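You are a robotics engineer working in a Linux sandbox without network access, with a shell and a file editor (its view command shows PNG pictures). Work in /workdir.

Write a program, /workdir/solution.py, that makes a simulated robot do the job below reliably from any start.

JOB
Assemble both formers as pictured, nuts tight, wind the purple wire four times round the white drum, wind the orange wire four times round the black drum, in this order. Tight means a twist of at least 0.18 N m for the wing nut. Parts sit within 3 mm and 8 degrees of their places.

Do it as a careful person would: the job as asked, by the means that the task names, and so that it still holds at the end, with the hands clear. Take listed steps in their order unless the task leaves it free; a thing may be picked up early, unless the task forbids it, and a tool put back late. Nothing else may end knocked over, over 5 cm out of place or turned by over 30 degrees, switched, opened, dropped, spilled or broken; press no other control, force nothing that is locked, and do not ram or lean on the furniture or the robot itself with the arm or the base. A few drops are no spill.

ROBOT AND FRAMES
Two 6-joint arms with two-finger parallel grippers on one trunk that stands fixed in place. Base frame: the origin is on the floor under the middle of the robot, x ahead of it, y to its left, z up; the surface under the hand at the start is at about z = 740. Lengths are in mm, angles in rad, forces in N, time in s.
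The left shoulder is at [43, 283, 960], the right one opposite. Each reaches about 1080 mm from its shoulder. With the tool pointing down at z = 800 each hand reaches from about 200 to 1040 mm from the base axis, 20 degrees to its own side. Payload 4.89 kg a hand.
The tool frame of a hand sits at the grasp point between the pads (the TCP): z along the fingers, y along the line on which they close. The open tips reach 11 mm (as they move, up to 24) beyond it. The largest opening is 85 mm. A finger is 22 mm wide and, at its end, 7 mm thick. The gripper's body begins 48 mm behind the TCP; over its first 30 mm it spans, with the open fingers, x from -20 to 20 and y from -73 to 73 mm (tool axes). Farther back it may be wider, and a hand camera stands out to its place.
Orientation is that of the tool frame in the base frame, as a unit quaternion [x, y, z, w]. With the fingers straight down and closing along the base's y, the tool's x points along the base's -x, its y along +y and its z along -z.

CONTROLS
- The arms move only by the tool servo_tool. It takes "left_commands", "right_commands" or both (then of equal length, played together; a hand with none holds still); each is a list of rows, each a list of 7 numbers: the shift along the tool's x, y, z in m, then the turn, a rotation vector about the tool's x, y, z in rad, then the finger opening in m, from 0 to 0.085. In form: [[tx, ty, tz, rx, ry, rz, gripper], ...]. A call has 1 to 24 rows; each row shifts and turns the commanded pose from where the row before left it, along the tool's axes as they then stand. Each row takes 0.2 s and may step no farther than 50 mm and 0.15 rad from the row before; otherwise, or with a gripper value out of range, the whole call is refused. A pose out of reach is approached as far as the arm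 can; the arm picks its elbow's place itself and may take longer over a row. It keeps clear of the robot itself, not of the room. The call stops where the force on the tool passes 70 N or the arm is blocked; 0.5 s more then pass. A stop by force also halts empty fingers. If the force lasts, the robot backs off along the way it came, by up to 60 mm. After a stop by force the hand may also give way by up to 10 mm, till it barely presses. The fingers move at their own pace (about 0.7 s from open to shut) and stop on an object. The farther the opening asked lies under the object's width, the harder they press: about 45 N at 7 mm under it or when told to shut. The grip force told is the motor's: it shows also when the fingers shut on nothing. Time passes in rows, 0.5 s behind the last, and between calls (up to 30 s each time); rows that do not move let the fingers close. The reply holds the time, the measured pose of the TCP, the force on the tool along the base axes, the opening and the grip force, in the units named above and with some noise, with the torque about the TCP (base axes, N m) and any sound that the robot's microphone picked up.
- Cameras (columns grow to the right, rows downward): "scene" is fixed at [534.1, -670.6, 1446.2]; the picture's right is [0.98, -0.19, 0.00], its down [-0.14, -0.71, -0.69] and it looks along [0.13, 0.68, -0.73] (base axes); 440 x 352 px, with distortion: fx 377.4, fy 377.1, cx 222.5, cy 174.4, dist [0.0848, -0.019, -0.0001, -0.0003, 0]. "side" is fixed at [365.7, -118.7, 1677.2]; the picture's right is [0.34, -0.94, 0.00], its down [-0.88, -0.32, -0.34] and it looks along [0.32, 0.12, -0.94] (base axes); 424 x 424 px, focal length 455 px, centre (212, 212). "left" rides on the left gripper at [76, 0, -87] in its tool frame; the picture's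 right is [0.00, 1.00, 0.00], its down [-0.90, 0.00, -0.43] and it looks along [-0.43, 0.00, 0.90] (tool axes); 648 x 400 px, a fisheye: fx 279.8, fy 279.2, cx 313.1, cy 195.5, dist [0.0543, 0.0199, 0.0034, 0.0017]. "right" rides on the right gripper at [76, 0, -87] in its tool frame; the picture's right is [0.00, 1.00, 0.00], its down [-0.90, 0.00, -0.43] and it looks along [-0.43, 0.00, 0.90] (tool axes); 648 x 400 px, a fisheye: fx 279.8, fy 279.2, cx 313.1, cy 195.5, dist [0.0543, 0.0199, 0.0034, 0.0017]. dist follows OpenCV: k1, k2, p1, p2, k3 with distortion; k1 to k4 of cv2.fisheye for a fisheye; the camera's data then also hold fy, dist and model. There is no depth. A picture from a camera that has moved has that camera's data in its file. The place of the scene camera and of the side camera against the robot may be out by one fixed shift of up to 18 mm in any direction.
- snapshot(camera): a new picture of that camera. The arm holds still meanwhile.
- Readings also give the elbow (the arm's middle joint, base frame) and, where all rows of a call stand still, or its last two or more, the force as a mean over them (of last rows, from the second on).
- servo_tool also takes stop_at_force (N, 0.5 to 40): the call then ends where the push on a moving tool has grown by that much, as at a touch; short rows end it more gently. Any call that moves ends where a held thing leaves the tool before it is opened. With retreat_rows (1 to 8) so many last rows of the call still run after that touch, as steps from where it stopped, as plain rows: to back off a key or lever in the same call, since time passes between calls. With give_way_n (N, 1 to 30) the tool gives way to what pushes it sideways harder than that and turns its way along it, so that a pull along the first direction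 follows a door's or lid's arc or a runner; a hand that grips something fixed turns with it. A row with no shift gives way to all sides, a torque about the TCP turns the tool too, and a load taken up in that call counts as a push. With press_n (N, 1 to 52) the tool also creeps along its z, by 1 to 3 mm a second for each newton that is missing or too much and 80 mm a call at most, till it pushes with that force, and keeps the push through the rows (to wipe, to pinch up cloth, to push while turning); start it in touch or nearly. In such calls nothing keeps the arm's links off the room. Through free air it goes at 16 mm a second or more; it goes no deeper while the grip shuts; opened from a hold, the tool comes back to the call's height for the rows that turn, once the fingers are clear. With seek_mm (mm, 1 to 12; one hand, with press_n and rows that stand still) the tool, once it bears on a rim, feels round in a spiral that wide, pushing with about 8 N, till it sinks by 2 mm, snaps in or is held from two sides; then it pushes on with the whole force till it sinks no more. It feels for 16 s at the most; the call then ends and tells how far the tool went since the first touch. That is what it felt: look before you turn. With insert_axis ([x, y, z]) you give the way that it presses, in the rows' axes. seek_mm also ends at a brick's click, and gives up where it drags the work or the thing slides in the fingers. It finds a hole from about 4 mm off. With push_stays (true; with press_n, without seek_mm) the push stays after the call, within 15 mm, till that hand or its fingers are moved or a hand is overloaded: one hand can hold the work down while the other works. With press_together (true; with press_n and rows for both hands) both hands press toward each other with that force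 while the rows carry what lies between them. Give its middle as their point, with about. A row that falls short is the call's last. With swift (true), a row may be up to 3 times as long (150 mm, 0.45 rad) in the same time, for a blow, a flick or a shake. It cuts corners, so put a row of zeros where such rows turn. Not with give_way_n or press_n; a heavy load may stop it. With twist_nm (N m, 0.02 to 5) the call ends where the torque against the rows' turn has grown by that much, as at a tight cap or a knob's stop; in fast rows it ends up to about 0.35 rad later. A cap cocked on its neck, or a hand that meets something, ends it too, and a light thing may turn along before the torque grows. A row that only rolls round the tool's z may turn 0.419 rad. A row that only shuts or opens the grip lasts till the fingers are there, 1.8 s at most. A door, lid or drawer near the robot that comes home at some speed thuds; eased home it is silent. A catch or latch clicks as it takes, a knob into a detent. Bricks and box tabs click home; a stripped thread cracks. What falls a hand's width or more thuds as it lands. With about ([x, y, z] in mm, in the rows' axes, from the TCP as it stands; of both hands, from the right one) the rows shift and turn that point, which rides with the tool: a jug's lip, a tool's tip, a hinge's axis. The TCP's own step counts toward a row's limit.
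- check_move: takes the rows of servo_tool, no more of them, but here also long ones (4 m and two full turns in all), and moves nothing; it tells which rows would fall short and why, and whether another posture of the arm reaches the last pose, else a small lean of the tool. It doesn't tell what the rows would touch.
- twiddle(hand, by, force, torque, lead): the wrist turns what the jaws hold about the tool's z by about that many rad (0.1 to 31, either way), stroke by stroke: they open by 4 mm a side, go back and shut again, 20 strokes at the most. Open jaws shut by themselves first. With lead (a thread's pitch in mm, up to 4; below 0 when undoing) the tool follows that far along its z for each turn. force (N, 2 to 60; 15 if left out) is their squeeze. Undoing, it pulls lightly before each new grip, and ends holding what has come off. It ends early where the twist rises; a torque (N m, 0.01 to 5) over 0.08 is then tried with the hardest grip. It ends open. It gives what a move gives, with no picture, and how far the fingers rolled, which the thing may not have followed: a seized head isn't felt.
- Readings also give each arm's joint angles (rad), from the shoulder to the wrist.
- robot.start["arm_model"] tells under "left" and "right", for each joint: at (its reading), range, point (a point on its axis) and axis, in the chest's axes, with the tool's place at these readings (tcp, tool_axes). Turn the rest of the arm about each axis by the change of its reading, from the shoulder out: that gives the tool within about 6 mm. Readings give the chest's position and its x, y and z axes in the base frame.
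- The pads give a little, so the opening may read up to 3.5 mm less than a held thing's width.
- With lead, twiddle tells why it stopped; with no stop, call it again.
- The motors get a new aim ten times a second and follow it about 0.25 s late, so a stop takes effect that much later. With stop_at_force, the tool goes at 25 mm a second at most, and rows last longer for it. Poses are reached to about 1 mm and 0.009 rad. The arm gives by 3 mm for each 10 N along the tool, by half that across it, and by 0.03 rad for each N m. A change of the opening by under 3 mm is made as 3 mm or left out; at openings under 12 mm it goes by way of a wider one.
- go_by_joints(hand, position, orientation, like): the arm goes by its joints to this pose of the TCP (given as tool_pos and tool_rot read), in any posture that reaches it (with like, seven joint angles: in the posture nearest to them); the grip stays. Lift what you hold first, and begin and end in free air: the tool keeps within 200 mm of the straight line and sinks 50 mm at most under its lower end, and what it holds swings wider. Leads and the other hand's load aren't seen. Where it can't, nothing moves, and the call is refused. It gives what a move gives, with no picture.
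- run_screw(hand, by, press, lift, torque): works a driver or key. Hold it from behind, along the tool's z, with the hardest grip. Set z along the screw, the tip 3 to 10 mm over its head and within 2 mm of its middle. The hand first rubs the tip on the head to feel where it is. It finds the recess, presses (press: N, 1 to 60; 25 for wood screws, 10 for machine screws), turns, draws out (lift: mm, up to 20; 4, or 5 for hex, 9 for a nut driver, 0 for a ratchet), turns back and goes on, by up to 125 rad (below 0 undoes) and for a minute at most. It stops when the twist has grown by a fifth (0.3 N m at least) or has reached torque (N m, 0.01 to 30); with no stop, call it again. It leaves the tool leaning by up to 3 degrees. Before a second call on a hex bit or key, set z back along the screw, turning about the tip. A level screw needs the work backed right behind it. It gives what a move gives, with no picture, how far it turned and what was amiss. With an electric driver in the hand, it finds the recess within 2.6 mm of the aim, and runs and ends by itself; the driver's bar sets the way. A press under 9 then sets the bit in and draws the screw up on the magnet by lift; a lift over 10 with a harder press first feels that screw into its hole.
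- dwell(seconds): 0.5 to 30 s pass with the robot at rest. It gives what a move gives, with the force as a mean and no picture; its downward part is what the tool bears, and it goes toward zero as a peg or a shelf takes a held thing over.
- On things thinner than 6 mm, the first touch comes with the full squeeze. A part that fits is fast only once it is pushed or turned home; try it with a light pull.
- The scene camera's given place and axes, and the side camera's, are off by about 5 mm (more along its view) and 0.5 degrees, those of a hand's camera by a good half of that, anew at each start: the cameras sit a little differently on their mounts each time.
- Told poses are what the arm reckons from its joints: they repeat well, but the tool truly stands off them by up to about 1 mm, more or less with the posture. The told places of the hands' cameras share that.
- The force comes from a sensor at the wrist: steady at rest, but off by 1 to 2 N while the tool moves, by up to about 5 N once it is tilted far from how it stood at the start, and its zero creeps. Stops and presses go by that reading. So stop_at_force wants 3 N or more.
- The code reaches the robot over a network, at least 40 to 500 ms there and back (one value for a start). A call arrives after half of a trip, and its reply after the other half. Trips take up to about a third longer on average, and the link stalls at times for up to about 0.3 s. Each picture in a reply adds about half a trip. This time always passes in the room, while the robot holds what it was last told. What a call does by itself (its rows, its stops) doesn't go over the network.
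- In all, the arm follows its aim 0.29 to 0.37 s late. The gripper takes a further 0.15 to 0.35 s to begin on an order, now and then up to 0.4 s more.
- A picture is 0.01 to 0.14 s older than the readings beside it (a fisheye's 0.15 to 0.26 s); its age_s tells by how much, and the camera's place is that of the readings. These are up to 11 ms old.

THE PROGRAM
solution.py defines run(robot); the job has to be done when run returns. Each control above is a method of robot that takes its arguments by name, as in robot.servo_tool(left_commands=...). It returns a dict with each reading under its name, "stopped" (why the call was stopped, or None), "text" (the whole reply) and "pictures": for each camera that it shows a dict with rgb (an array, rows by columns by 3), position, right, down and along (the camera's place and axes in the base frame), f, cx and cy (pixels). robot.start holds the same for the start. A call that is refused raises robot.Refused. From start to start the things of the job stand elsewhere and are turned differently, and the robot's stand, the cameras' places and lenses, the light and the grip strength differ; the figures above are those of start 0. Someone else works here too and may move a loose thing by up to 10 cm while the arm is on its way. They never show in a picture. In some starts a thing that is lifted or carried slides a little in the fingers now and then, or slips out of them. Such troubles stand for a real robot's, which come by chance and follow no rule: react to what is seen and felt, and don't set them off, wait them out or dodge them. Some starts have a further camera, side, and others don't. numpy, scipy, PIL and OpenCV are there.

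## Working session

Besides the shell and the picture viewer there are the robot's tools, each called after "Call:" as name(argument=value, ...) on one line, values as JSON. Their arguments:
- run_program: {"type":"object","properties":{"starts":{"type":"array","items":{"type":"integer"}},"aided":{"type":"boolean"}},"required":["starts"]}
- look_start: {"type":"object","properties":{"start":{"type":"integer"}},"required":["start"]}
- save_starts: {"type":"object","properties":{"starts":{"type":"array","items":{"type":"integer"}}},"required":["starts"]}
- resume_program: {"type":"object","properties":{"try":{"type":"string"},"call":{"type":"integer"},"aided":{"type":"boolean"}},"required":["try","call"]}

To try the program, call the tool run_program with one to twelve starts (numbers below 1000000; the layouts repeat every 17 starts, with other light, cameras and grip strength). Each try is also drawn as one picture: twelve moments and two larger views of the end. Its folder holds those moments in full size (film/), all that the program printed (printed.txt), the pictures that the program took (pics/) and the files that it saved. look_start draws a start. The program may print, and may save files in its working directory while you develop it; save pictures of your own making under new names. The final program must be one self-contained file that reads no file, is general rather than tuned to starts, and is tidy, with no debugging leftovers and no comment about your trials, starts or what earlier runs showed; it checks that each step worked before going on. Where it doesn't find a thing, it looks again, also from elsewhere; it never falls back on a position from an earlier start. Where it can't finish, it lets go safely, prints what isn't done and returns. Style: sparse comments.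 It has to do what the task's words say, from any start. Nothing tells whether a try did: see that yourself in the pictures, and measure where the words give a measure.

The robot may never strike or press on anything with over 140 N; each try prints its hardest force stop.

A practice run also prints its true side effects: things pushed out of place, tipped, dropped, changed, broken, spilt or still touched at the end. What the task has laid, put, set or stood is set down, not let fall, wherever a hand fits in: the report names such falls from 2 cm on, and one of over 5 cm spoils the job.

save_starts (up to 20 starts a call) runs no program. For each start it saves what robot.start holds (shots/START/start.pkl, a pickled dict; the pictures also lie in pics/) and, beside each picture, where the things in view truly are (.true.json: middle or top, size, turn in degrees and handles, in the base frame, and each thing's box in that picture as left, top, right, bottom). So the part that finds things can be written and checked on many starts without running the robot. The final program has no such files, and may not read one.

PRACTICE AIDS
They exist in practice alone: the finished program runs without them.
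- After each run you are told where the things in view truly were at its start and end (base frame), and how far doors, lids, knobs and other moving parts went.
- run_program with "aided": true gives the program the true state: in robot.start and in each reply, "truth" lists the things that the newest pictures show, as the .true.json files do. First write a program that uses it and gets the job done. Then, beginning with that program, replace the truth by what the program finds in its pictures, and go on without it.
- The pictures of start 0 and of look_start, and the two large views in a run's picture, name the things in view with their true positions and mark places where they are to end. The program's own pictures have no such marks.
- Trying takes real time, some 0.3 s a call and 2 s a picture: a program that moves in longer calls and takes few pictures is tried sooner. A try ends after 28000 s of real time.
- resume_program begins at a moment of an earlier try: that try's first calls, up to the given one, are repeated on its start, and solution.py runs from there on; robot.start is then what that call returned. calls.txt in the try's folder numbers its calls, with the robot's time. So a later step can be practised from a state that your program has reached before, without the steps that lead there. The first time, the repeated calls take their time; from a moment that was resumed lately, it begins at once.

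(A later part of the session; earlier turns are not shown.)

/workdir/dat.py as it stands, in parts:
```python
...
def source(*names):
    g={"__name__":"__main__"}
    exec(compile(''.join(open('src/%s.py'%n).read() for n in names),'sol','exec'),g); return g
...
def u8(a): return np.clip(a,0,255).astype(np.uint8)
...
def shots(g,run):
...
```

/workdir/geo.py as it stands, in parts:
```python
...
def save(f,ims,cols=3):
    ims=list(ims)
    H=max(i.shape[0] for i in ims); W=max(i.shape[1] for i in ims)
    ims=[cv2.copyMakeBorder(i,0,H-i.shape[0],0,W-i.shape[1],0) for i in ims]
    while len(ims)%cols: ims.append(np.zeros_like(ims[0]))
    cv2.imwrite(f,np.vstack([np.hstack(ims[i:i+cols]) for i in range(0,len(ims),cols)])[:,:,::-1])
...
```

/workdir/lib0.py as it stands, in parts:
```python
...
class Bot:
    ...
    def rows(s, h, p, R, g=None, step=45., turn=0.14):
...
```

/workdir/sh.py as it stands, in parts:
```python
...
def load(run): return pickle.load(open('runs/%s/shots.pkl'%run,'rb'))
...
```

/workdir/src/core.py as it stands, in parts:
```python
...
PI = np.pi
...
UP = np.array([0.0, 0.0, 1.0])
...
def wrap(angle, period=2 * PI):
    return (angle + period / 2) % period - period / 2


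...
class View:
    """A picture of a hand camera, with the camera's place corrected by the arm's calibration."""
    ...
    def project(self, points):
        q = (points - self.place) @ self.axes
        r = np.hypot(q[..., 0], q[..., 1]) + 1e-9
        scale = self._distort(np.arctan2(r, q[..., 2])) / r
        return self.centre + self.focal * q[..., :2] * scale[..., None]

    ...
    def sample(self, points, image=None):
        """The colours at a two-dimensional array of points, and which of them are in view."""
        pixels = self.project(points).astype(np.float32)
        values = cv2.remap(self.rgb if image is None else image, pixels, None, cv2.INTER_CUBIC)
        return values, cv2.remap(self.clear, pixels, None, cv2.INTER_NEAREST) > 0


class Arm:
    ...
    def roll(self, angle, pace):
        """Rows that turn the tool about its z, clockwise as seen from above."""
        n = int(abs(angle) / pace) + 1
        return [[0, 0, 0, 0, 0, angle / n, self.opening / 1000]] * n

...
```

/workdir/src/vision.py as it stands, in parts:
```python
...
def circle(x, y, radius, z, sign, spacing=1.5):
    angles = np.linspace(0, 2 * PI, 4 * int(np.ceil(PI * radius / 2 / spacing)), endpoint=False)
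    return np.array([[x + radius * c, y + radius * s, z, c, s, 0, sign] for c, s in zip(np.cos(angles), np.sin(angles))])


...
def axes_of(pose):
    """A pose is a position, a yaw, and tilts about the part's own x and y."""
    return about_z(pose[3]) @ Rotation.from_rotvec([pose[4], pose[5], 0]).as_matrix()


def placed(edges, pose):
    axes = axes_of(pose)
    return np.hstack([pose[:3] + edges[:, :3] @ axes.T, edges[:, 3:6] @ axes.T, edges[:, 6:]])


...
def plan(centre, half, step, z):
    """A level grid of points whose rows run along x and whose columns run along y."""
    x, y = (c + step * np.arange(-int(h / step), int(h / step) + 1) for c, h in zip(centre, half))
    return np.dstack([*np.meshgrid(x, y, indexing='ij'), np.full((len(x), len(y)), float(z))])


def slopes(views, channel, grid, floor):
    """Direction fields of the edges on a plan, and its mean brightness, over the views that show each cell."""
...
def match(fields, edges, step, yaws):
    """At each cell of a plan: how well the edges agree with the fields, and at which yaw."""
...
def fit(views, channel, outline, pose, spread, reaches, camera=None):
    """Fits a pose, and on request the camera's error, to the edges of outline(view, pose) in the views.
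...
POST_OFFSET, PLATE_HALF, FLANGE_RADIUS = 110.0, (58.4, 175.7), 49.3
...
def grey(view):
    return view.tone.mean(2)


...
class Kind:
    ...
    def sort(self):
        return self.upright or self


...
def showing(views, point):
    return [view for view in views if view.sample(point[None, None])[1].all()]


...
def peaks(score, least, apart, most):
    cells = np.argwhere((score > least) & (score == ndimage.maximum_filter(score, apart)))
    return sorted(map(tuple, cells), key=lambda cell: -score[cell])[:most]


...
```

```bash
cd /workdir && cat > t25.py <<'E'
from dat import *
from PIL import Image
import itertools
g=source('core','vision','job'); rows=[]
for run,c,z in (('037_start23',(676,-166,748),4),('037_start29',(644,-79,748),4),('037_start31',(727,-108,771),2)):
    V=shots(g,run); S=[v for v in V if 'search' in v.tag][-10:]; ims=[]
    for v in S+[v for v in V if 'look_closely' in v.tag][-4:]:
        p=v.project(np.array(c,float))
        if not(20<p[0]<630 and 20<p[1]<380) or not v.clear[int(p[1]),int(p[0])]: continue
        M=np.array([[1/z,0,p[0]-100/z],[0,1/z,p[1]-100/z]])
        ims.append(cv2.warpAffine(u8(v.rgb*1.2),M,(200,200),flags=cv2.INTER_CUBIC|cv2.WARP_INVERSE_MAP))
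    ims=(ims+[0*ims[0]]*8)[:8]; rows.append(np.hstack(ims))
    print(run,[t for v in S for t in v.truth if np.linalg.norm(np.array(t['centre'])-c)<5][-1])
Image.fromarray(np.vstack(rows)).save('v/a.png')
E
python t25.py; for r in 23 29; do echo $r; grep -E '< choose|! (take|choose)' runs/037_start$r/log.txt | tail -42 | cut -c1-130; done
```

```text
037_start23 {'name': 'wing nut', 'centre': [676.0, -166.0, 748.0], 'size': [40.0, 18.0, 20.0], 'yaw': 148.0, 'tilt': 128, 'foot_top_z': [734.0, 761.0]}
037_start29 {'name': 'wing nut', 'centre': [644.0, -79.0, 748.0], 'size': [40.0, 18.0, 20.0], 'yaw': 8.0, 'tilt': 90, 'foot_top_z': [733.0, 764.0]}
037_start31 {'name': 'white drum', 'centre': [727.0, -108.0, 771.0], 'size': [54.0, 54.0, 45.0], 'yaw': 50.0, 'tilt': 79, 'foot_top_z': [729.0, 812.0]}
23
 203.7     < choose = white drum[789.93 -26.84 747.97   0.5 ]
 275.6     < choose = black drum[884.81  44.22 739.97   0.11]
 348.2     < choose = black drum[877.58  28.16 744.52   0.07]
 446.5     < choose = black drum[814.13 -28.54 747.97  -0.01]
 515.8     < choose = star[951.79 141.25 739.97   0.39]
 590.3     < choose = star[802.63 -23.9  747.97   1.03]
 662.7     < choose = star[ 924.92 -125.35  739.97    0.59]
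 751.4     < choose = nut[731.74  -6.7  739.97   1.98]
 844.6     < choose = nut[767.34  -8.94 747.97   1.86]
 930.6     < choose = toppled nut[686.24  56.08 739.97   2.82]
 971.9     ! take: Trouble('the toppled nut was not gripped well')
 976.5     < choose = toppled nut[685.12  55.48 739.97   2.87]
 993.2     ! take: Trouble('the toppled nut was not gripped well')
1044.2     < choose = toppled nut[689.01  31.47 739.97   3.65]
1080.1     ! take: Trouble('the toppled nut was not gripped well')
1130.7     < choose = toppled nut[687.79  38.16 739.97   3.46]
1175.8     ! take: Trouble('the toppled nut was not gripped well')
1223.5     < choose = nut[715.51  50.39 739.97   1.48]
1266.7     < choose = nut[803.62 -25.46 747.97   1.05]
1446.8     < choose = nut[ 705.24 -126.83  739.97    0.32]
1521.0     ! choose: Trouble('no nut was found')
1598.6     < choose = nut[ 670.3  -163.4   739.97    1.13]
1631.5     ! take: Trouble('the nut is not where it was')
1634.7     < choose = nut[757.99 -48.54 747.97   1.55]
1638.6     ! take: Trouble('the nut is not where it was')
1686.0     < choose = nut[ 670.57 -164.24  739.97    2.7 ]
1715.9     ! take: Trouble('the nut is not where it was')
1764.7     ! choose: Trouble('no nut was found')
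1837.3     < choose = nut[765.88 -43.05 740.41   1.16]
1837.3     ! take: Trouble('no hand can take the nut')
1906.3     < choose = nut[ 670.73 -163.6   739.97    1.14]
1941.5     ! take: Trouble('the nut is not where it was')
1987.9     < choose = nut[ 670.41 -163.67  739.97    2.66]
2024.5     ! take: Trouble('the nut is not where it was')
2072.0     < choose = nut[ 670.61 -163.66  739.97    2.64]
2112.2     ! take: Trouble('the nut is not where it was')
2161.2     < choose = nut[765.43 -42.7  739.99   1.13]
2161.2     ! take: Trouble('no hand can take the nut')
2233.1     < choose = nut[765.79 -42.91 740.59   1.16]
2233.1     ! take: Trouble('no hand can take the nut')
2306.2     ! choose: Trouble('no nut was found')
2371.5     ! choose: Trouble('no nut was found')
29
  69.3     < choose = white drum[944.48 -31.55 739.89   1.15]
 143.2     < choose = white drum[902.64 -33.28 739.89   1.31]
 237.0     < choose = toppled white drum[956.28 -42.06 739.89  -0.  ]
 298.6     < choose = white drum[803.78 -74.98 747.89   2.09]
 339.9     < choose = black drum[884.08  74.72 739.89   0.29]
 405.7     < choose = black drum[803.87 -74.75 747.89  -0.01]
 494.4     < choose = black drum[804.03 -96.66 747.89   0.  ]
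 569.4     < choose = star[937.1  214.75 739.89   1.4 ]
 638.2     < choose = star[855.58 104.23 747.5   -0.04]
 695.0     < choose = star[804.1  -75.3  747.89   5.76]
 723.7     < choose = star[ 928.45 -226.49  739.89    0.77]
 801.4     < choose = nut[701.28 -11.33 739.89   2.24]
1011.1     < choose = nut[ 684.75 -100.6   739.89    1.92]
1092.2     < choose = nut[ 720.   -125.57  739.89    2.81]
1176.9     < choose = toppled nut[656.7  -72.92 739.89   5.14]
1208.6     ! take: Trouble('the toppled nut is not where it was')
1250.1     < choose = toppled nut[656.11 -74.38 739.89   5.08]
1276.7     ! take: Trouble('the toppled nut is not where it was')
1318.6     < choose = toppled nut[655.27 -69.19 739.89   1.44]
1345.1     ! take: Trouble('the toppled nut is not where it was')
1387.0     < choose = toppled nut[655.45 -70.22 739.89   1.43]
1419.1     ! take: Trouble('the toppled nut is not where it was')
1460.9     < choose = toppled nut[656.37 -73.34 739.89   5.1 ]
1489.9     ! take: Trouble('the toppled nut is not where it was')
1534.5     < choose = toppled nut[656.72 -73.42 739.89   5.11]
1564.1     ! take: Trouble('the toppled nut is not where it was')
1607.8     < choose = toppled nut[656.72 -72.31 739.89   5.17]
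1640.8     ! take: Trouble('the toppled nut is not where it was')
1683.0     < choose = toppled nut[656.18 -73.47 739.89   5.1 ]
1713.7     ! take: Trouble('the toppled nut is not where it was')
1753.3     ! choose: Trouble('no nut was found')
1818.4     ! choose: Trouble('no nut was found')
1886.5     < choose = toppled nut[655.9  -74.55 739.89   5.02]
1915.5     ! take: Trouble('the toppled nut is not where it was')
1962.3     < choose = nut[649.27 -79.04 739.89   1.79]
1996.3     ! take: Trouble('the nut is not where it was')
```

View /workdir/v/a.png

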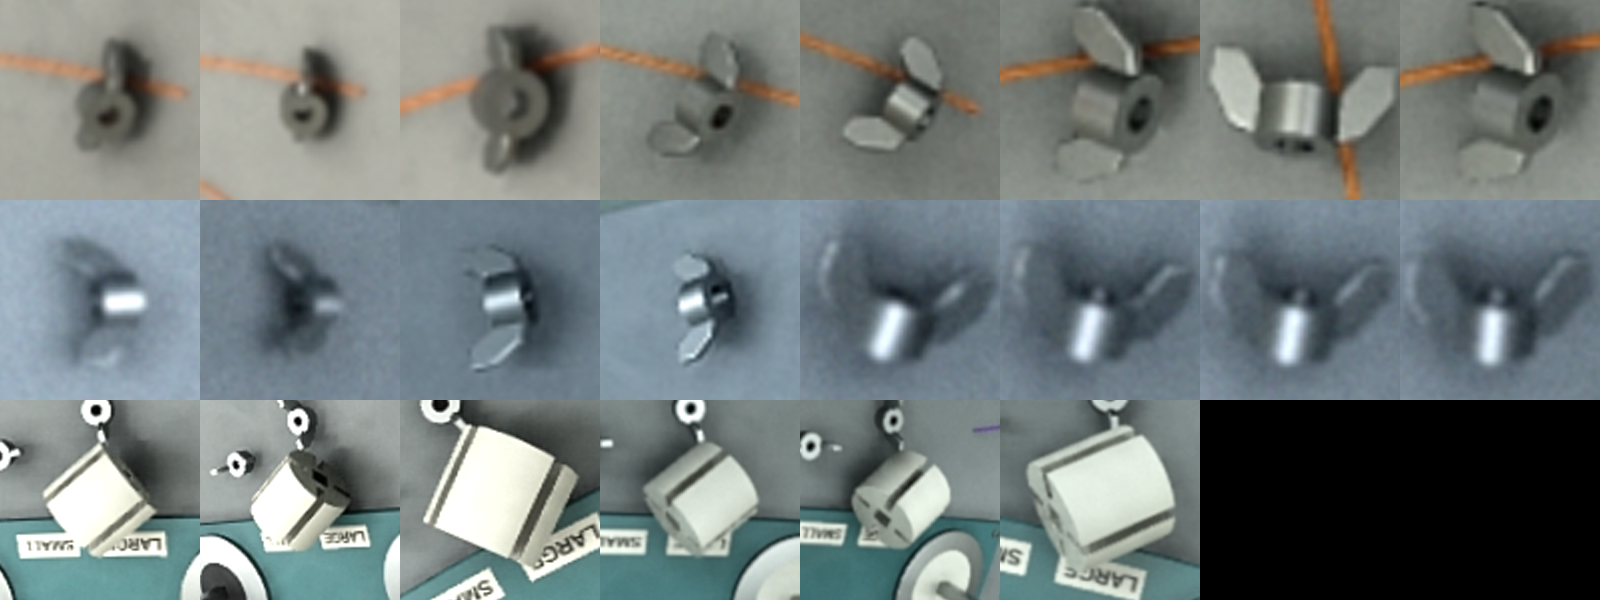

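```bash
cd /workdir && cat > t26.py <<'E'
from dat import *
import itertools
g=source('core','vision','job'); out=[]
for run in ('034_start24','034_start27','036_start18','036_start20','036_start24','037_start23','037_start27','037_start29'):
    V=shots(g,run); seen=[]
    idx=[[i for i,_ in x] for k,x in itertools.groupby(enumerate(V),key=lambda v:'search' in v[1].tag) if k]
    for I in idx:
        S=[V[i] for i in I[:10]]
        T={tuple(t['centre']):t for v in S for t in v.truth if t['name']=='wing nut' and t.get('tilt',0)>20}
        for c,t in T.items():
            if c not in seen:
                seen.append(c); C=[v for v in V if 'look_closely' in v.tag and any(tuple(q['centre'])==c for q in v.truth)]
                out.append((run,[vars(v) for v in S],[vars(v) for v in C[:3]],t)); print(run,t,len(C))
pickle.dump(out,open('/tmp/nuts.pkl','wb'))
E
python t26.py
cat > n1.py <<'E'
from dat import *
import time,sys
np.set_printoptions(precision=2,suppress=True,linewidth=200)
g=source('core','vision','job'); globals().update({k:v for k,v in g.items() if not k.startswith('__')})
def mk(d):
    v=View.__new__(View); v.__dict__.update(d); return v
DATA=[(r,[mk(d) for d in S],[mk(d) for d in C],t) for r,S,C,t in pickle.load(open('/tmp/nuts.pkl','rb'))]
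def fallen_nut(pitch,roll):
    wing=np.array([(y,x,z-16) for x,z in ((8.6,11.5),(13.3,19.7),(20,19.7),(20,12.5),(13,3.5),(9,1.2)) for y in (-1.65,1.65)])
    hub=np.vstack([circle(0,0,9,z-16,0,2.4)[:,:3] for z in (0,11)])
    axes=Rotation.from_euler('zy',[roll,pitch]).as_matrix()
    pieces=[p@axes.T for p in (hub,wing,wing*[1,-1,1])]
    return [p-np.vstack(pieces)[:,2].min()*UP for p in pieces]
RESTS=[fallen_nut(PI/2,0.38),fallen_nut(PI/2,-0.38),fallen_nut(2.25,0)]
def cast_edges(pieces,view,pose):
    eye=(view.place-pose[:3])@axes_of(pose); out=[]
    for piece in pieces:
        hull=cv2.convexHull((eye[:2]+(piece[:,:2]-eye[:2])*(eye[2]-8)/(eye[2]-piece[:,2:])).astype(np.float32))[:,0]
        sides=hull-np.roll(hull,1,0); lengths=np.linalg.norm(sides,axis=1); ends=np.cumsum(lengths)
        s=np.arange(0.5,ends[-1],1.2); i=np.searchsorted(ends,s); way=sides[i]/lengths[i,None]
        e=np.column_stack([hull[i]-(ends[i]-s)[:,None]*way,0*s+8,way[:,1],-way[:,0],0*s,0*s])
        if out: e=e[((e[:,None,:2]-out[0][:,:2])*out[0][:,3:5]).sum(2).max(1)>0.8]
        out.append(e)
    return np.vstack(out)
def logt(view): return np.log(grey(view).clip(0)+10)
def best_rest(views,centre,floor=0.012):
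    grid=plan(centre,(42,42),1.0,centre[2]+8)
    views=sorted(showing(views,centre+8*UP),key=lambda v:np.linalg.norm(v.place-centre))[:6]
    F=[slopes([v],logt,grid,floor) for v in views]; res=[]
    for r,pieces in enumerate(RESTS):
        for yaw in np.arange(30)*PI/15:
            pose=np.array([*centre,yaw,0,0])
            score=sum(match(f,cast_edges(pieces,v,pose),1.0,[yaw])[0] for v,f in zip(views,F))[24:-24,24:-24]/len(views)
            cell=np.unravel_index(score.argmax(),score.shape)
            res.append((score[cell],r,np.array([*grid[24:,24:][cell][:2],centre[2],yaw,0,0])))
    return views,sorted(res,key=lambda x:-x[0])
if __name__=='__main__':
    from PIL import Image
    rows=[]
    for run,S,C,t in DATA:
        c=np.array(t['centre'],float); c[2]=748 if c[2]>753 else 740; t0=time.time()
        views,res=best_rest(S,c+(4,-3,0)); line=''; fits=[]
        for sc,r,pose in res[:8]:
            p,share,_=fit(views,grey,partial(cast_edges,RESTS[r]),pose,np.array([3,3,0,.15,0,0]),(2,1.5,1)); fits.append((share,sc,r,p))
        fits.sort(key=lambda f:-f[0]*f[1]); b=fits[0]
        other=[x for x in res if abs(wrap(x[2][3]-b[3][3]))>0.6][0]
        print(run,t['yaw'],t['tilt'],'best r%d share %.2f score %.2f wingline %.0f off %s | other %.2f | %.1fs'%(b[2],b[0],b[1],(np.degrees(b[3][3])+90)%180,(b[3][:2]-c[:2]).round(),other[0],time.time()-t0),
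              ['%.2f'%fit([v],grey,partial(cast_edges,RESTS[b[2]]),b[3],np.array([3,3,0,.15,0,0]),(2.5,1.5,1))[1] for v in C])
        ims=[]
        for v in (views[:5]+C)[:8]:
            p=v.project(c+8*UP); z=4; M=np.array([[1/z,0,p[0]-80/z],[0,1/z,p[1]-80/z]])
            im=cv2.warpAffine(u8(v.rgb*1.2),M,(160,160),flags=cv2.INTER_CUBIC|cv2.WARP_INVERSE_MAP)
            for q in v.project(placed(cast_edges(RESTS[b[2]],v,b[3]),b[3])[::2,:3]): cv2.circle(im,tuple(((q-p)*z+80).round().astype(int).tolist()),0,(255,0,0),-1)
            ims.append(im)
        rows.append(np.hstack((ims+[0*ims[0]]*8)[:8]))
    Image.fromarray(np.vstack(rows)).save('v/a.png')
E
python n1.py
```

```text
034_start24 {'name': 'wing nut', 'centre': [637.0, -316.0, 748.0], 'size': [40.0, 18.0, 20.0], 'yaw': 106.0, 'tilt': 90, 'foot_top_z': [733.0, 764.0]} 0
034_start27 {'name': 'wing nut', 'centre': [666.0, -80.0, 756.0], 'size': [40.0, 18.0, 20.0], 'yaw': -82.0, 'tilt': 90, 'foot_top_z': [741.0, 772.0]} 0
036_start20 {'name': 'wing nut', 'centre': [817.0, -219.0, 748.0], 'size': [40.0, 18.0, 20.0], 'yaw': -123.0, 'tilt': 90, 'foot_top_z': [733.0, 764.0]} 1
036_start24 {'name': 'wing nut', 'centre': [660.0, -245.0, 748.0], 'size': [40.0, 18.0, 20.0], 'yaw': 5.0, 'tilt': 90, 'foot_top_z': [733.0, 764.0]} 0
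037_start23 {'name': 'wing nut', 'centre': [691.0, 54.0, 748.0], 'size': [40.0, 18.0, 20.0], 'yaw': 71.0, 'tilt': 90, 'foot_top_z': [733.0, 764.0]} 1
037_start23 {'name': 'wing nut', 'centre': [694.0, 34.0, 748.0], 'size': [40.0, 18.0, 20.0], 'yaw': 120.0, 'tilt': 90, 'foot_top_z': [733.0, 764.0]} 1
037_start23 {'name': 'wing nut', 'centre': [693.0, 40.0, 748.0], 'size': [40.0, 18.0, 20.0], 'yaw': 109.0, 'tilt': 90, 'foot_top_z': [733.0, 764.0]} 1
037_start23 {'name': 'wing nut', 'centre': [676.0, -166.0, 748.0], 'size': [40.0, 18.0, 20.0], 'yaw': 148.0, 'tilt': 128, 'foot_top_z': [734.0, 761.0]} 6
037_start29 {'name': 'wing nut', 'centre': [644.0, -79.0, 748.0], 'size': [40.0, 18.0, 20.0], 'yaw': 8.0, 'tilt': 90, 'foot_top_z': [733.0, 764.0]} 10
034_start24 106.0 90 best r0 share 0.73 score 0.42 wingline 106 off [-6. -2.] | other 0.20 | 3.2s []
034_start27 -82.0 90 best r1 share 0.69 score 0.34 wingline 98 off [-6. -1.] | other 0.27 | 3.2s []
036_start20 -123.0 90 best r1 share 0.73 score 0.30 wingline 56 off [ 6. -4.] | other 0.17 | 3.6s ['0.73']
036_start24 5.0 90 best r0 share 0.75 score 0.47 wingline 7 off [-1.  5.] | other 0.24 | 4.1s []
037_start23 71.0 90 best r0 share 0.75 score 0.39 wingline 71 off [-5.  3.] | other 0.17 | 3.1s ['0.66']
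037_start23 120.0 90 best r1 share 0.79 score 0.39 wingline 119 off [-5. -3.] | other 0.20 | 3.6s ['0.65']
037_start23 109.0 90 best r1 share 0.77 score 0.41 wingline 109 off [-5. -2.] | other 0.20 | 3.7s ['0.66']
037_start23 148.0 128 best r2 share 0.79 score 0.45 wingline 148 off [-2. -4.] | other 0.24 | 3.1s ['0.87', '0.81', '0.65']
037_start29 8.0 90 best r0 share 0.74 score 0.39 wingline 6 off [ 1. -6.] | other 0.20 | 2.3s ['0.72', '0.74', '0.74']
```

View /workdir/v/a.png

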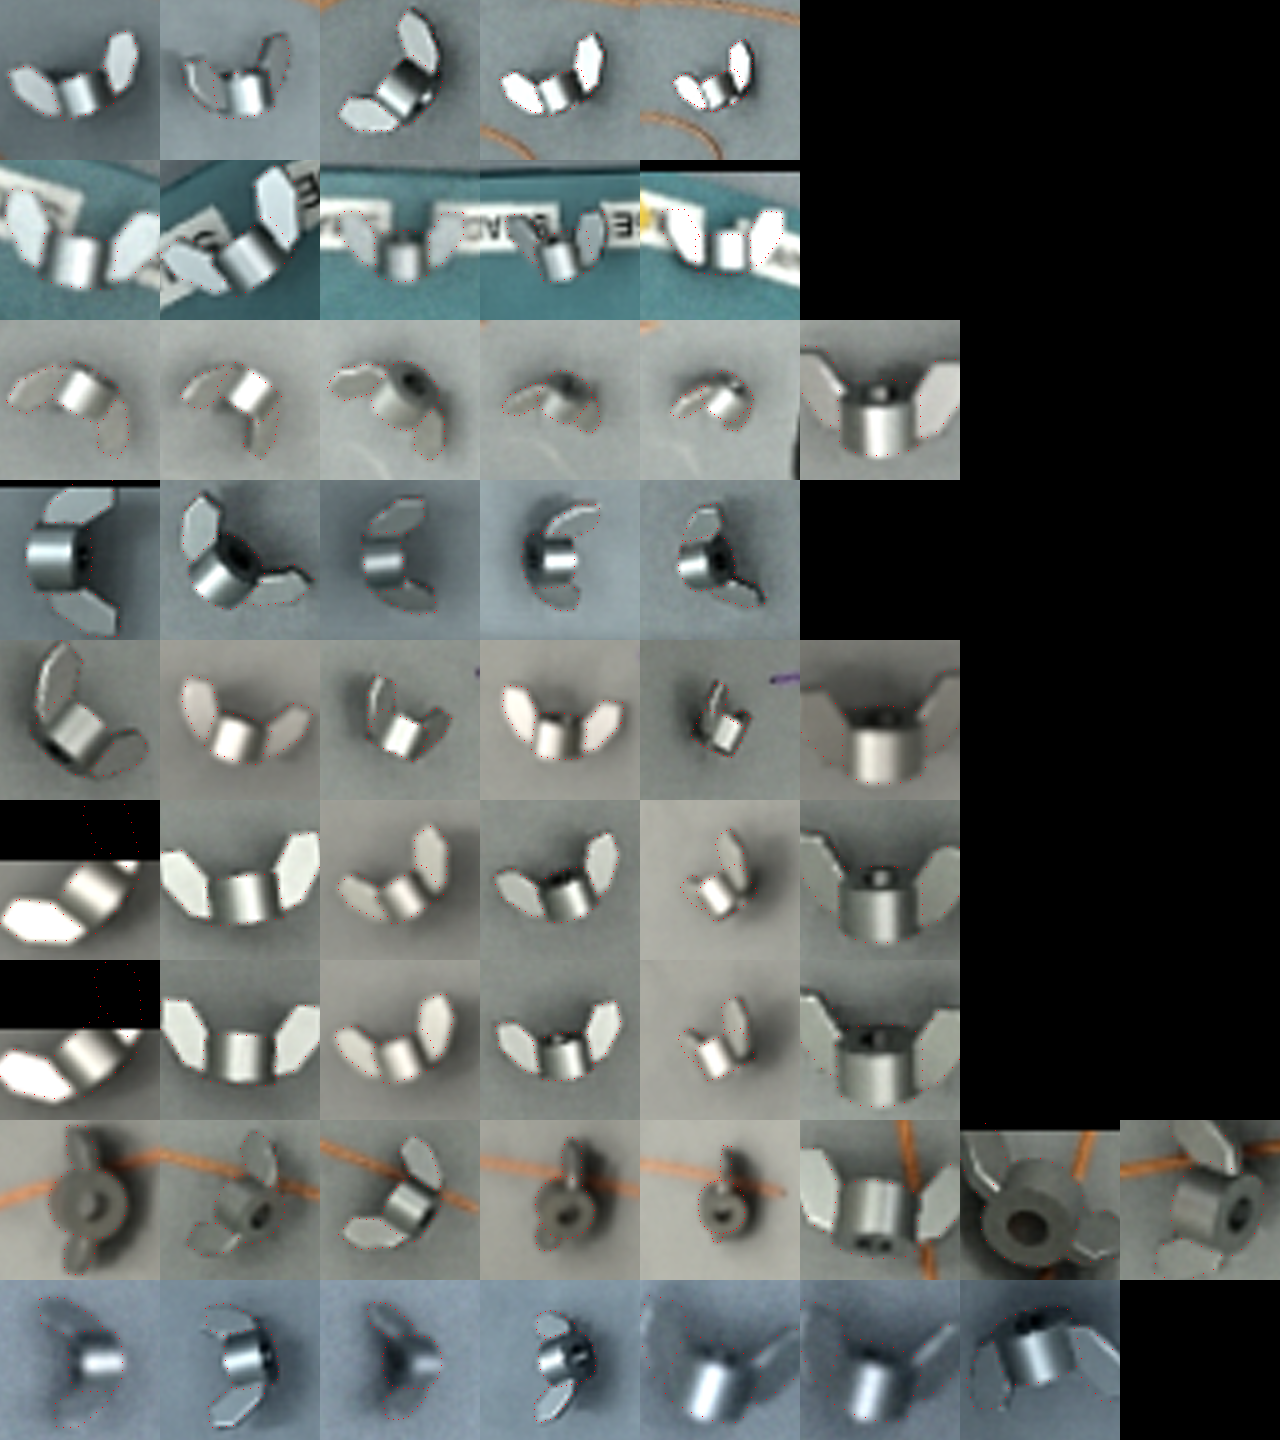

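```bash
cd /workdir && grep -B7 'toppled nut was not gripped well' runs/037_start23/log.txt | grep -E '#|< best' | cut -c1-150 | head -24; echo; grep -A12 'picture 113' runs/036_start20/log.txt | cut -c1-150 | grep '#'
cat > n2.py <<'E'
from n1 import *
def corners(views,grid):
    maps=[]
    for v in views:
        values,seen=v.sample(grid,logt(v)); u,w=np.gradient(cv2.GaussianBlur(values,(0,0),0.8)); s=np.hypot(u,w)+0.06
        a,b,c=(cv2.GaussianBlur(p*q/s**2,(0,0),4) for p,q in ((u,u),(w,w),(u,w)))
        maps.append(np.where(cv2.erode(seen.astype(np.uint8),np.ones((13,13)))>0,a+b-np.hypot(a-b,2*c),np.nan))
    return np.ma.median(np.ma.masked_invalid(maps),0).filled(0)
for run,S,C,t in DATA:
    c=np.array(t['centre'],float); mid=np.mean(S[0].post,0)
    grid=plan(mid[:2]+(-18,0),(242,560),2.0,740); on=(np.abs(grid-mid)[...,:2]<PLATE_HALF).all(2); grid[on,2]=748
    for p in S[0].post: grid[np.linalg.norm((grid-p)[...,:2],axis=2)<49.3,2]=754
    E=corners(S,grid+8*UP); P=peaks(E,0.01,15,30)
    d=[np.linalg.norm((grid[p]-c)[:2]) for p in P]; i=int(np.argmin(d))
    print(run,'rank',i,'dist %.0f E %.3f'%(d[i],E[P[i]]),[(*(grid[p]-mid)[:2].round().astype(int).tolist(),round(float(E[p]),2)) for p in P[:12]])
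    if len(sys.argv)>1:
        L=[]
        for p in P[:14]:
            if not showing(S,grid[p]+8*UP): continue
            views,res=best_rest(S,grid[p]); sc,r,pose=res[0]
            q,share,_=fit(views,grey,partial(cast_edges,RESTS[r]),pose,np.array([3,3,0,.15,0,0]),(2,1.5,1)); L.append((share*sc,share,sc,(q[:2]-mid[:2]).round(),np.linalg.norm(q[:2]-c[:2])<12))
        print('    ',['%.2f/%.2f %s%s'%(l[1],l[2],l[3],'*'*l[4]) for l in sorted(L,key=lambda l:-l[0])[:4]])
E
python n2.py 1
```

```text
 957.8       < best_grasp = G(left [685.12  55.48 763.59] yaw -0.28 lean [0. 0.] open 52 direct False)
 960.5          #449 l servo1  -> [685.2  55.7 889.8] gap 52.5 F [-0.5  0.4  0.5] tz -0.01  
 966.4          #450 l servo22 {'stop_at_force': 5} -> [685.6  55.5 762.8] gap 52.5 F [ 0.2 -0.1  0.6] tz -0.02  
 968.4          #451 l servo6 {'stop_at_force': 3.0} -> [685.7  55.6 760.5] gap 52.5 F [0.  0.1 1.3] tz 0.00 stopped in row 6 (left hand): the force o
 970.0          #452 l servo1  -> [686.1  55.8 763.1] gap 32.5 F [-0.1 -0.1  6.3] tz -0.01  
 971.9          #453 l servo1  -> [686.1  55.8 763.2] gap 52.5 F [0.3 0.1 0.6] tz -0.02  
 979.3       < best_grasp = G(left [678.72  53.16 765.48] yaw -0.17 lean [ 0.22 -0.04] open 52 direct False)
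 981.9          #460 l servo1  -> [678.8  53.9 890.4] gap 52.5 F [-1.3  0.3  0.6] tz -0.01  
 987.7          #461 l servo22 {'stop_at_force': 5} -> [679.4  53.1 765.7] gap 52.5 F [-1.1  0.   0.6] tz 0.01  
 989.7          #462 l servo7 {'stop_at_force': 3.0} -> [679.8  53.3 762.3] gap 52.5 F [-0.9  0.   0.7] tz 0.00 stopped in row 6 (left hand): the forc
 991.3          #463 l servo1  -> [679.7  52.8 765. ] gap 32.5 F [-1.1 -0.6  5.6] tz -0.02  
 993.2          #464 l servo1  -> [679.6  52.8 765. ] gap 52.5 F [-0.8  0.1  0. ] tz -0.01  
1065.1       < best_grasp = G(right [688.18  32.24 763.59] yaw 0.41 lean [0. 0.] open 52 direct False)
1067.7          #502 r servo1  -> [688.4  31.9 890.6] gap 52.1 F [0.  0.8 0.9] tz 0.02  
1073.7          #503 r servo23 {'stop_at_force': 5} -> [688.3  32.  762. ] gap 52.1 F [-0.1  0.7  1.3] tz 0.03  
1074.7          #504 r servo1  -> [688.3  31.8 764.2] gap 52.1 F [0.1 0.8 0.7] tz 0.02  
1076.6          #505 r servo7 {'stop_at_force': 3.0} -> [688.   31.6 761. ] gap 52.1 F [-0.1  0.5  1.1] tz 0.03 stopped in row 5 (right hand): the for
1078.2          #506 r servo1  -> [688.   32.7 763.7] gap 32.5 F [-2.  2.  6.] tz -0.01  
1080.1          #507 r servo1  -> [688.   32.5 763.7] gap 52.1 F [-0.3  1.2  0.8] tz 0.01  
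1160.3       < best_grasp = G(right [687.05  39.17 763.59] yaw 0.20 lean [0. 0.] open 52 direct False)
1163.0          #546 r servo2  -> [687.   39.3 890.5] gap 52.1 F [-0.3  0.8  1. ] tz 0.01  
1169.8          #547 r servo22 {'stop_at_force': 5} -> [686.4  39.7 763. ] gap 52.1 F [0.3 0.8 0.8] tz 0.01  
1171.7          #548 r servo6 {'stop_at_force': 3.0} -> [686.4  39.8 761. ] gap 52.1 F [0.1 0.7 0.9] tz 0.02 stopped in row 6 (right hand): the force 
1173.8          #549 r servo1  -> [686.1  40.6 763.5] gap 32.5 F [-1.   1.3  6. ] tz 0.03  

 979.1          #524 r servo1  -> [ 822.2 -224.9  890.6] gap 51.8 F [-0.7 -0.3  0.2] tz 0.02  
 984.9          #525 r servo22 {'stop_at_force': 5} -> [ 821.8 -224.6  763.6] gap 51.8 F [-0.5  0.2  0.1] tz 0.03  
 986.4          #526 r servo6 {'stop_at_force': 3.0} -> [ 822.  -224.9  761. ] gap 51.8 F [-0.5 -0.1  0.7] tz 0.05 stopped in row 5 (right hand): the 
 988.4          #527 r servo1  -> [ 822.6 -224.2  763.2] gap 39.2 F [-1.7 -0.3  3.9] tz 0.01  
 990.3          #528 r servo6  -> [ 821.7 -224.3  888.1] gap 39.2 F [-0.8 -0.1 -0.5] tz 0.01  
034_start24 rank 0 dist 13 E 0.409 [(-110, -180, 0.41), (-12, -108, 0.4), (-12, 124, 0.34), (24, -114, 0.32), (24, 106, 0.3), (24, 134, 0.3), (-10, 84, 0.28), (-42, 14, 0.26), (-46, -8, 0.25), (-44, -52, 0.24), (-42, 50, 0.23), (-52, 166, 0.18)]Traceback (most recent call last):
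  File "/workdir/n2.py", line 22, in <module>
    print('    ',['%.2f/%.2f %s%s'%(l[1],l[2],l[3],'*'*l[4]) for l in sorted(L,key=lambda l:-l[0])[:4]])
                                                   ~~~^~~~~
TypeError: can't multiply sequence by non-int of type 'numpy.bool'
```

```bash
cd /workdir && sed -i "s/'\*'\*l\[4\]/'*'*int(l[4])/" n2.py && python n2.py 1 | cut -c1-230
```

```text
034_start24 rank 0 dist 13 E 0.409 [(-110, -180, 0.41), (-12, -108, 0.4), (-12, 124, 0.34), (24, -114, 0.32), (24, 106, 0.3), (24, 134, 0.3), (-10, 84, 0.28), (-42, 14, 0.26), (-46, -8, 0.25), (-44, -52, 0.24), (-42, 50, 0.23), (-
     ['0.74/0.42 [-122. -193.]*', '0.43/0.19 [ -9. 115.]', '0.41/0.18 [-34. -26.]', '0.35/0.19 [ -11. -108.]']
034_start27 rank 0 dist 5 E 0.388 [(-36, 0, 0.39), (-10, -114, 0.38), (-12, 128, 0.32), (-6, -88, 0.31), (22, -102, 0.31), (18, 102, 0.29), (22, 142, 0.29), (-6, 84, 0.26), (-42, -48, 0.26), (-42, 46, 0.26), (22, -146, 0.23), (-52
     ['0.72/0.36 [-43.  -6.]*', '0.47/0.25 [-33. -33.]', '0.54/0.21 [-33.  28.]', '0.41/0.17 [ -11. -108.]']
036_start20 rank 5 dist 0 E 0.291 [(-10, -114, 0.38), (-12, 126, 0.31), (-6, -88, 0.3), (22, -112, 0.3), (22, 140, 0.3), (114, -194, 0.29), (18, 98, 0.26), (-8, 84, 0.24), (-42, 6, 0.24), (-42, -48, 0.22), (-42, 50, 0.22), (-50, 1
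     ['0.73/0.30 [ 120. -198.]*', '0.38/0.21 [-83. 231.]', '0.40/0.19 [ -10. -109.]', '0.37/0.18 [-9. 76.]']
036_start24 rank 0 dist 4 E 0.451 [(-94, -124, 0.45), (-12, -108, 0.4), (-6, -128, 0.34), (-14, 126, 0.34), (24, -114, 0.32), (18, 102, 0.3), (24, 136, 0.3), (-10, 84, 0.29), (-42, 10, 0.27), (-44, -52, 0.25), (-44, 48, 0.23), (-5
     ['0.76/0.46 [ -94. -115.]*', '0.40/0.21 [234. 184.]', '0.35/0.19 [  -7. -119.]', '0.35/0.18 [  -7. -119.]']
037_start23 rank 1 dist 3 E 0.362 [(-98, -100, 0.5), (-110, 80, 0.36), (-4, -116, 0.33), (-42, 10, 0.3), (-4, -88, 0.29), (-42, -8, 0.27), (-42, -50, 0.25), (-42, 50, 0.25), (-10, 118, 0.24), (20, -110, 0.24), (24, 112, 0.23), (2,
     ['0.75/0.38 [-118.   82.]*', '0.41/0.30 [ -97. -111.]', '0.44/0.20 [-36.  32.]', '0.45/0.18 [-49. -26.]']
037_start23 rank 1 dist 7 E 0.378 [(-98, -102, 0.49), (-106, 66, 0.38), (-4, -116, 0.33), (-2, -92, 0.29), (-42, 10, 0.29), (-42, -8, 0.27), (-42, -48, 0.25), (26, 110, 0.25), (-42, 50, 0.25), (20, -108, 0.24), (-10, 130, 0.24), (
     ['0.78/0.38 [-114.   57.]*', '0.44/0.31 [ -97. -111.]', '0.45/0.20 [-36.  32.]', '0.45/0.19 [-49. -25.]']
037_start23 rank 1 dist 9 E 0.346 [(-98, -100, 0.5), (-104, 72, 0.35), (-4, -116, 0.33), (-2, -90, 0.3), (-42, 10, 0.29), (24, 114, 0.26), (-44, -8, 0.26), (-42, 50, 0.25), (-42, -48, 0.25), (-10, 132, 0.24), (2, 82, 0.23), (-6, 1
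     ['0.77/0.41 [-116.   63.]*', '0.42/0.31 [ -97. -111.]', '0.45/0.21 [-36.  32.]', '0.46/0.19 [-36. -31.]']
037_start23 rank 0 dist 6 E 0.364 [(-124, -136, 0.36), (-4, -116, 0.32), (-20, -114, 0.31), (2, 130, 0.3), (-4, -90, 0.3), (-12, -132, 0.3), (-42, 10, 0.29), (26, 116, 0.28), (24, 142, 0.27), (-42, -8, 0.27), (-42, -48, 0.25), (-4
     ['0.78/0.44 [-129. -145.]*', '0.46/0.19 [-36. -31.]', '0.47/0.17 [-49. -26.]', '0.44/0.18 [-36.  31.]']
037_start29 rank 0 dist 4 E 0.442 [(-160, 0, 0.44), (-4, 130, 0.34), (-8, -108, 0.31), (-14, -132, 0.3), (0, 112, 0.3), (26, -114, 0.3), (26, 116, 0.29), (22, 138, 0.27), (-42, -8, 0.26), (-40, 16, 0.25), (-42, -48, 0.25), (-44, 5
     ['0.74/0.39 [-159.  -10.]*', '0.45/0.20 [-36.  29.]', '0.47/0.19 [-36.  32.]', '0.47/0.18 [-36. -31.]']
```

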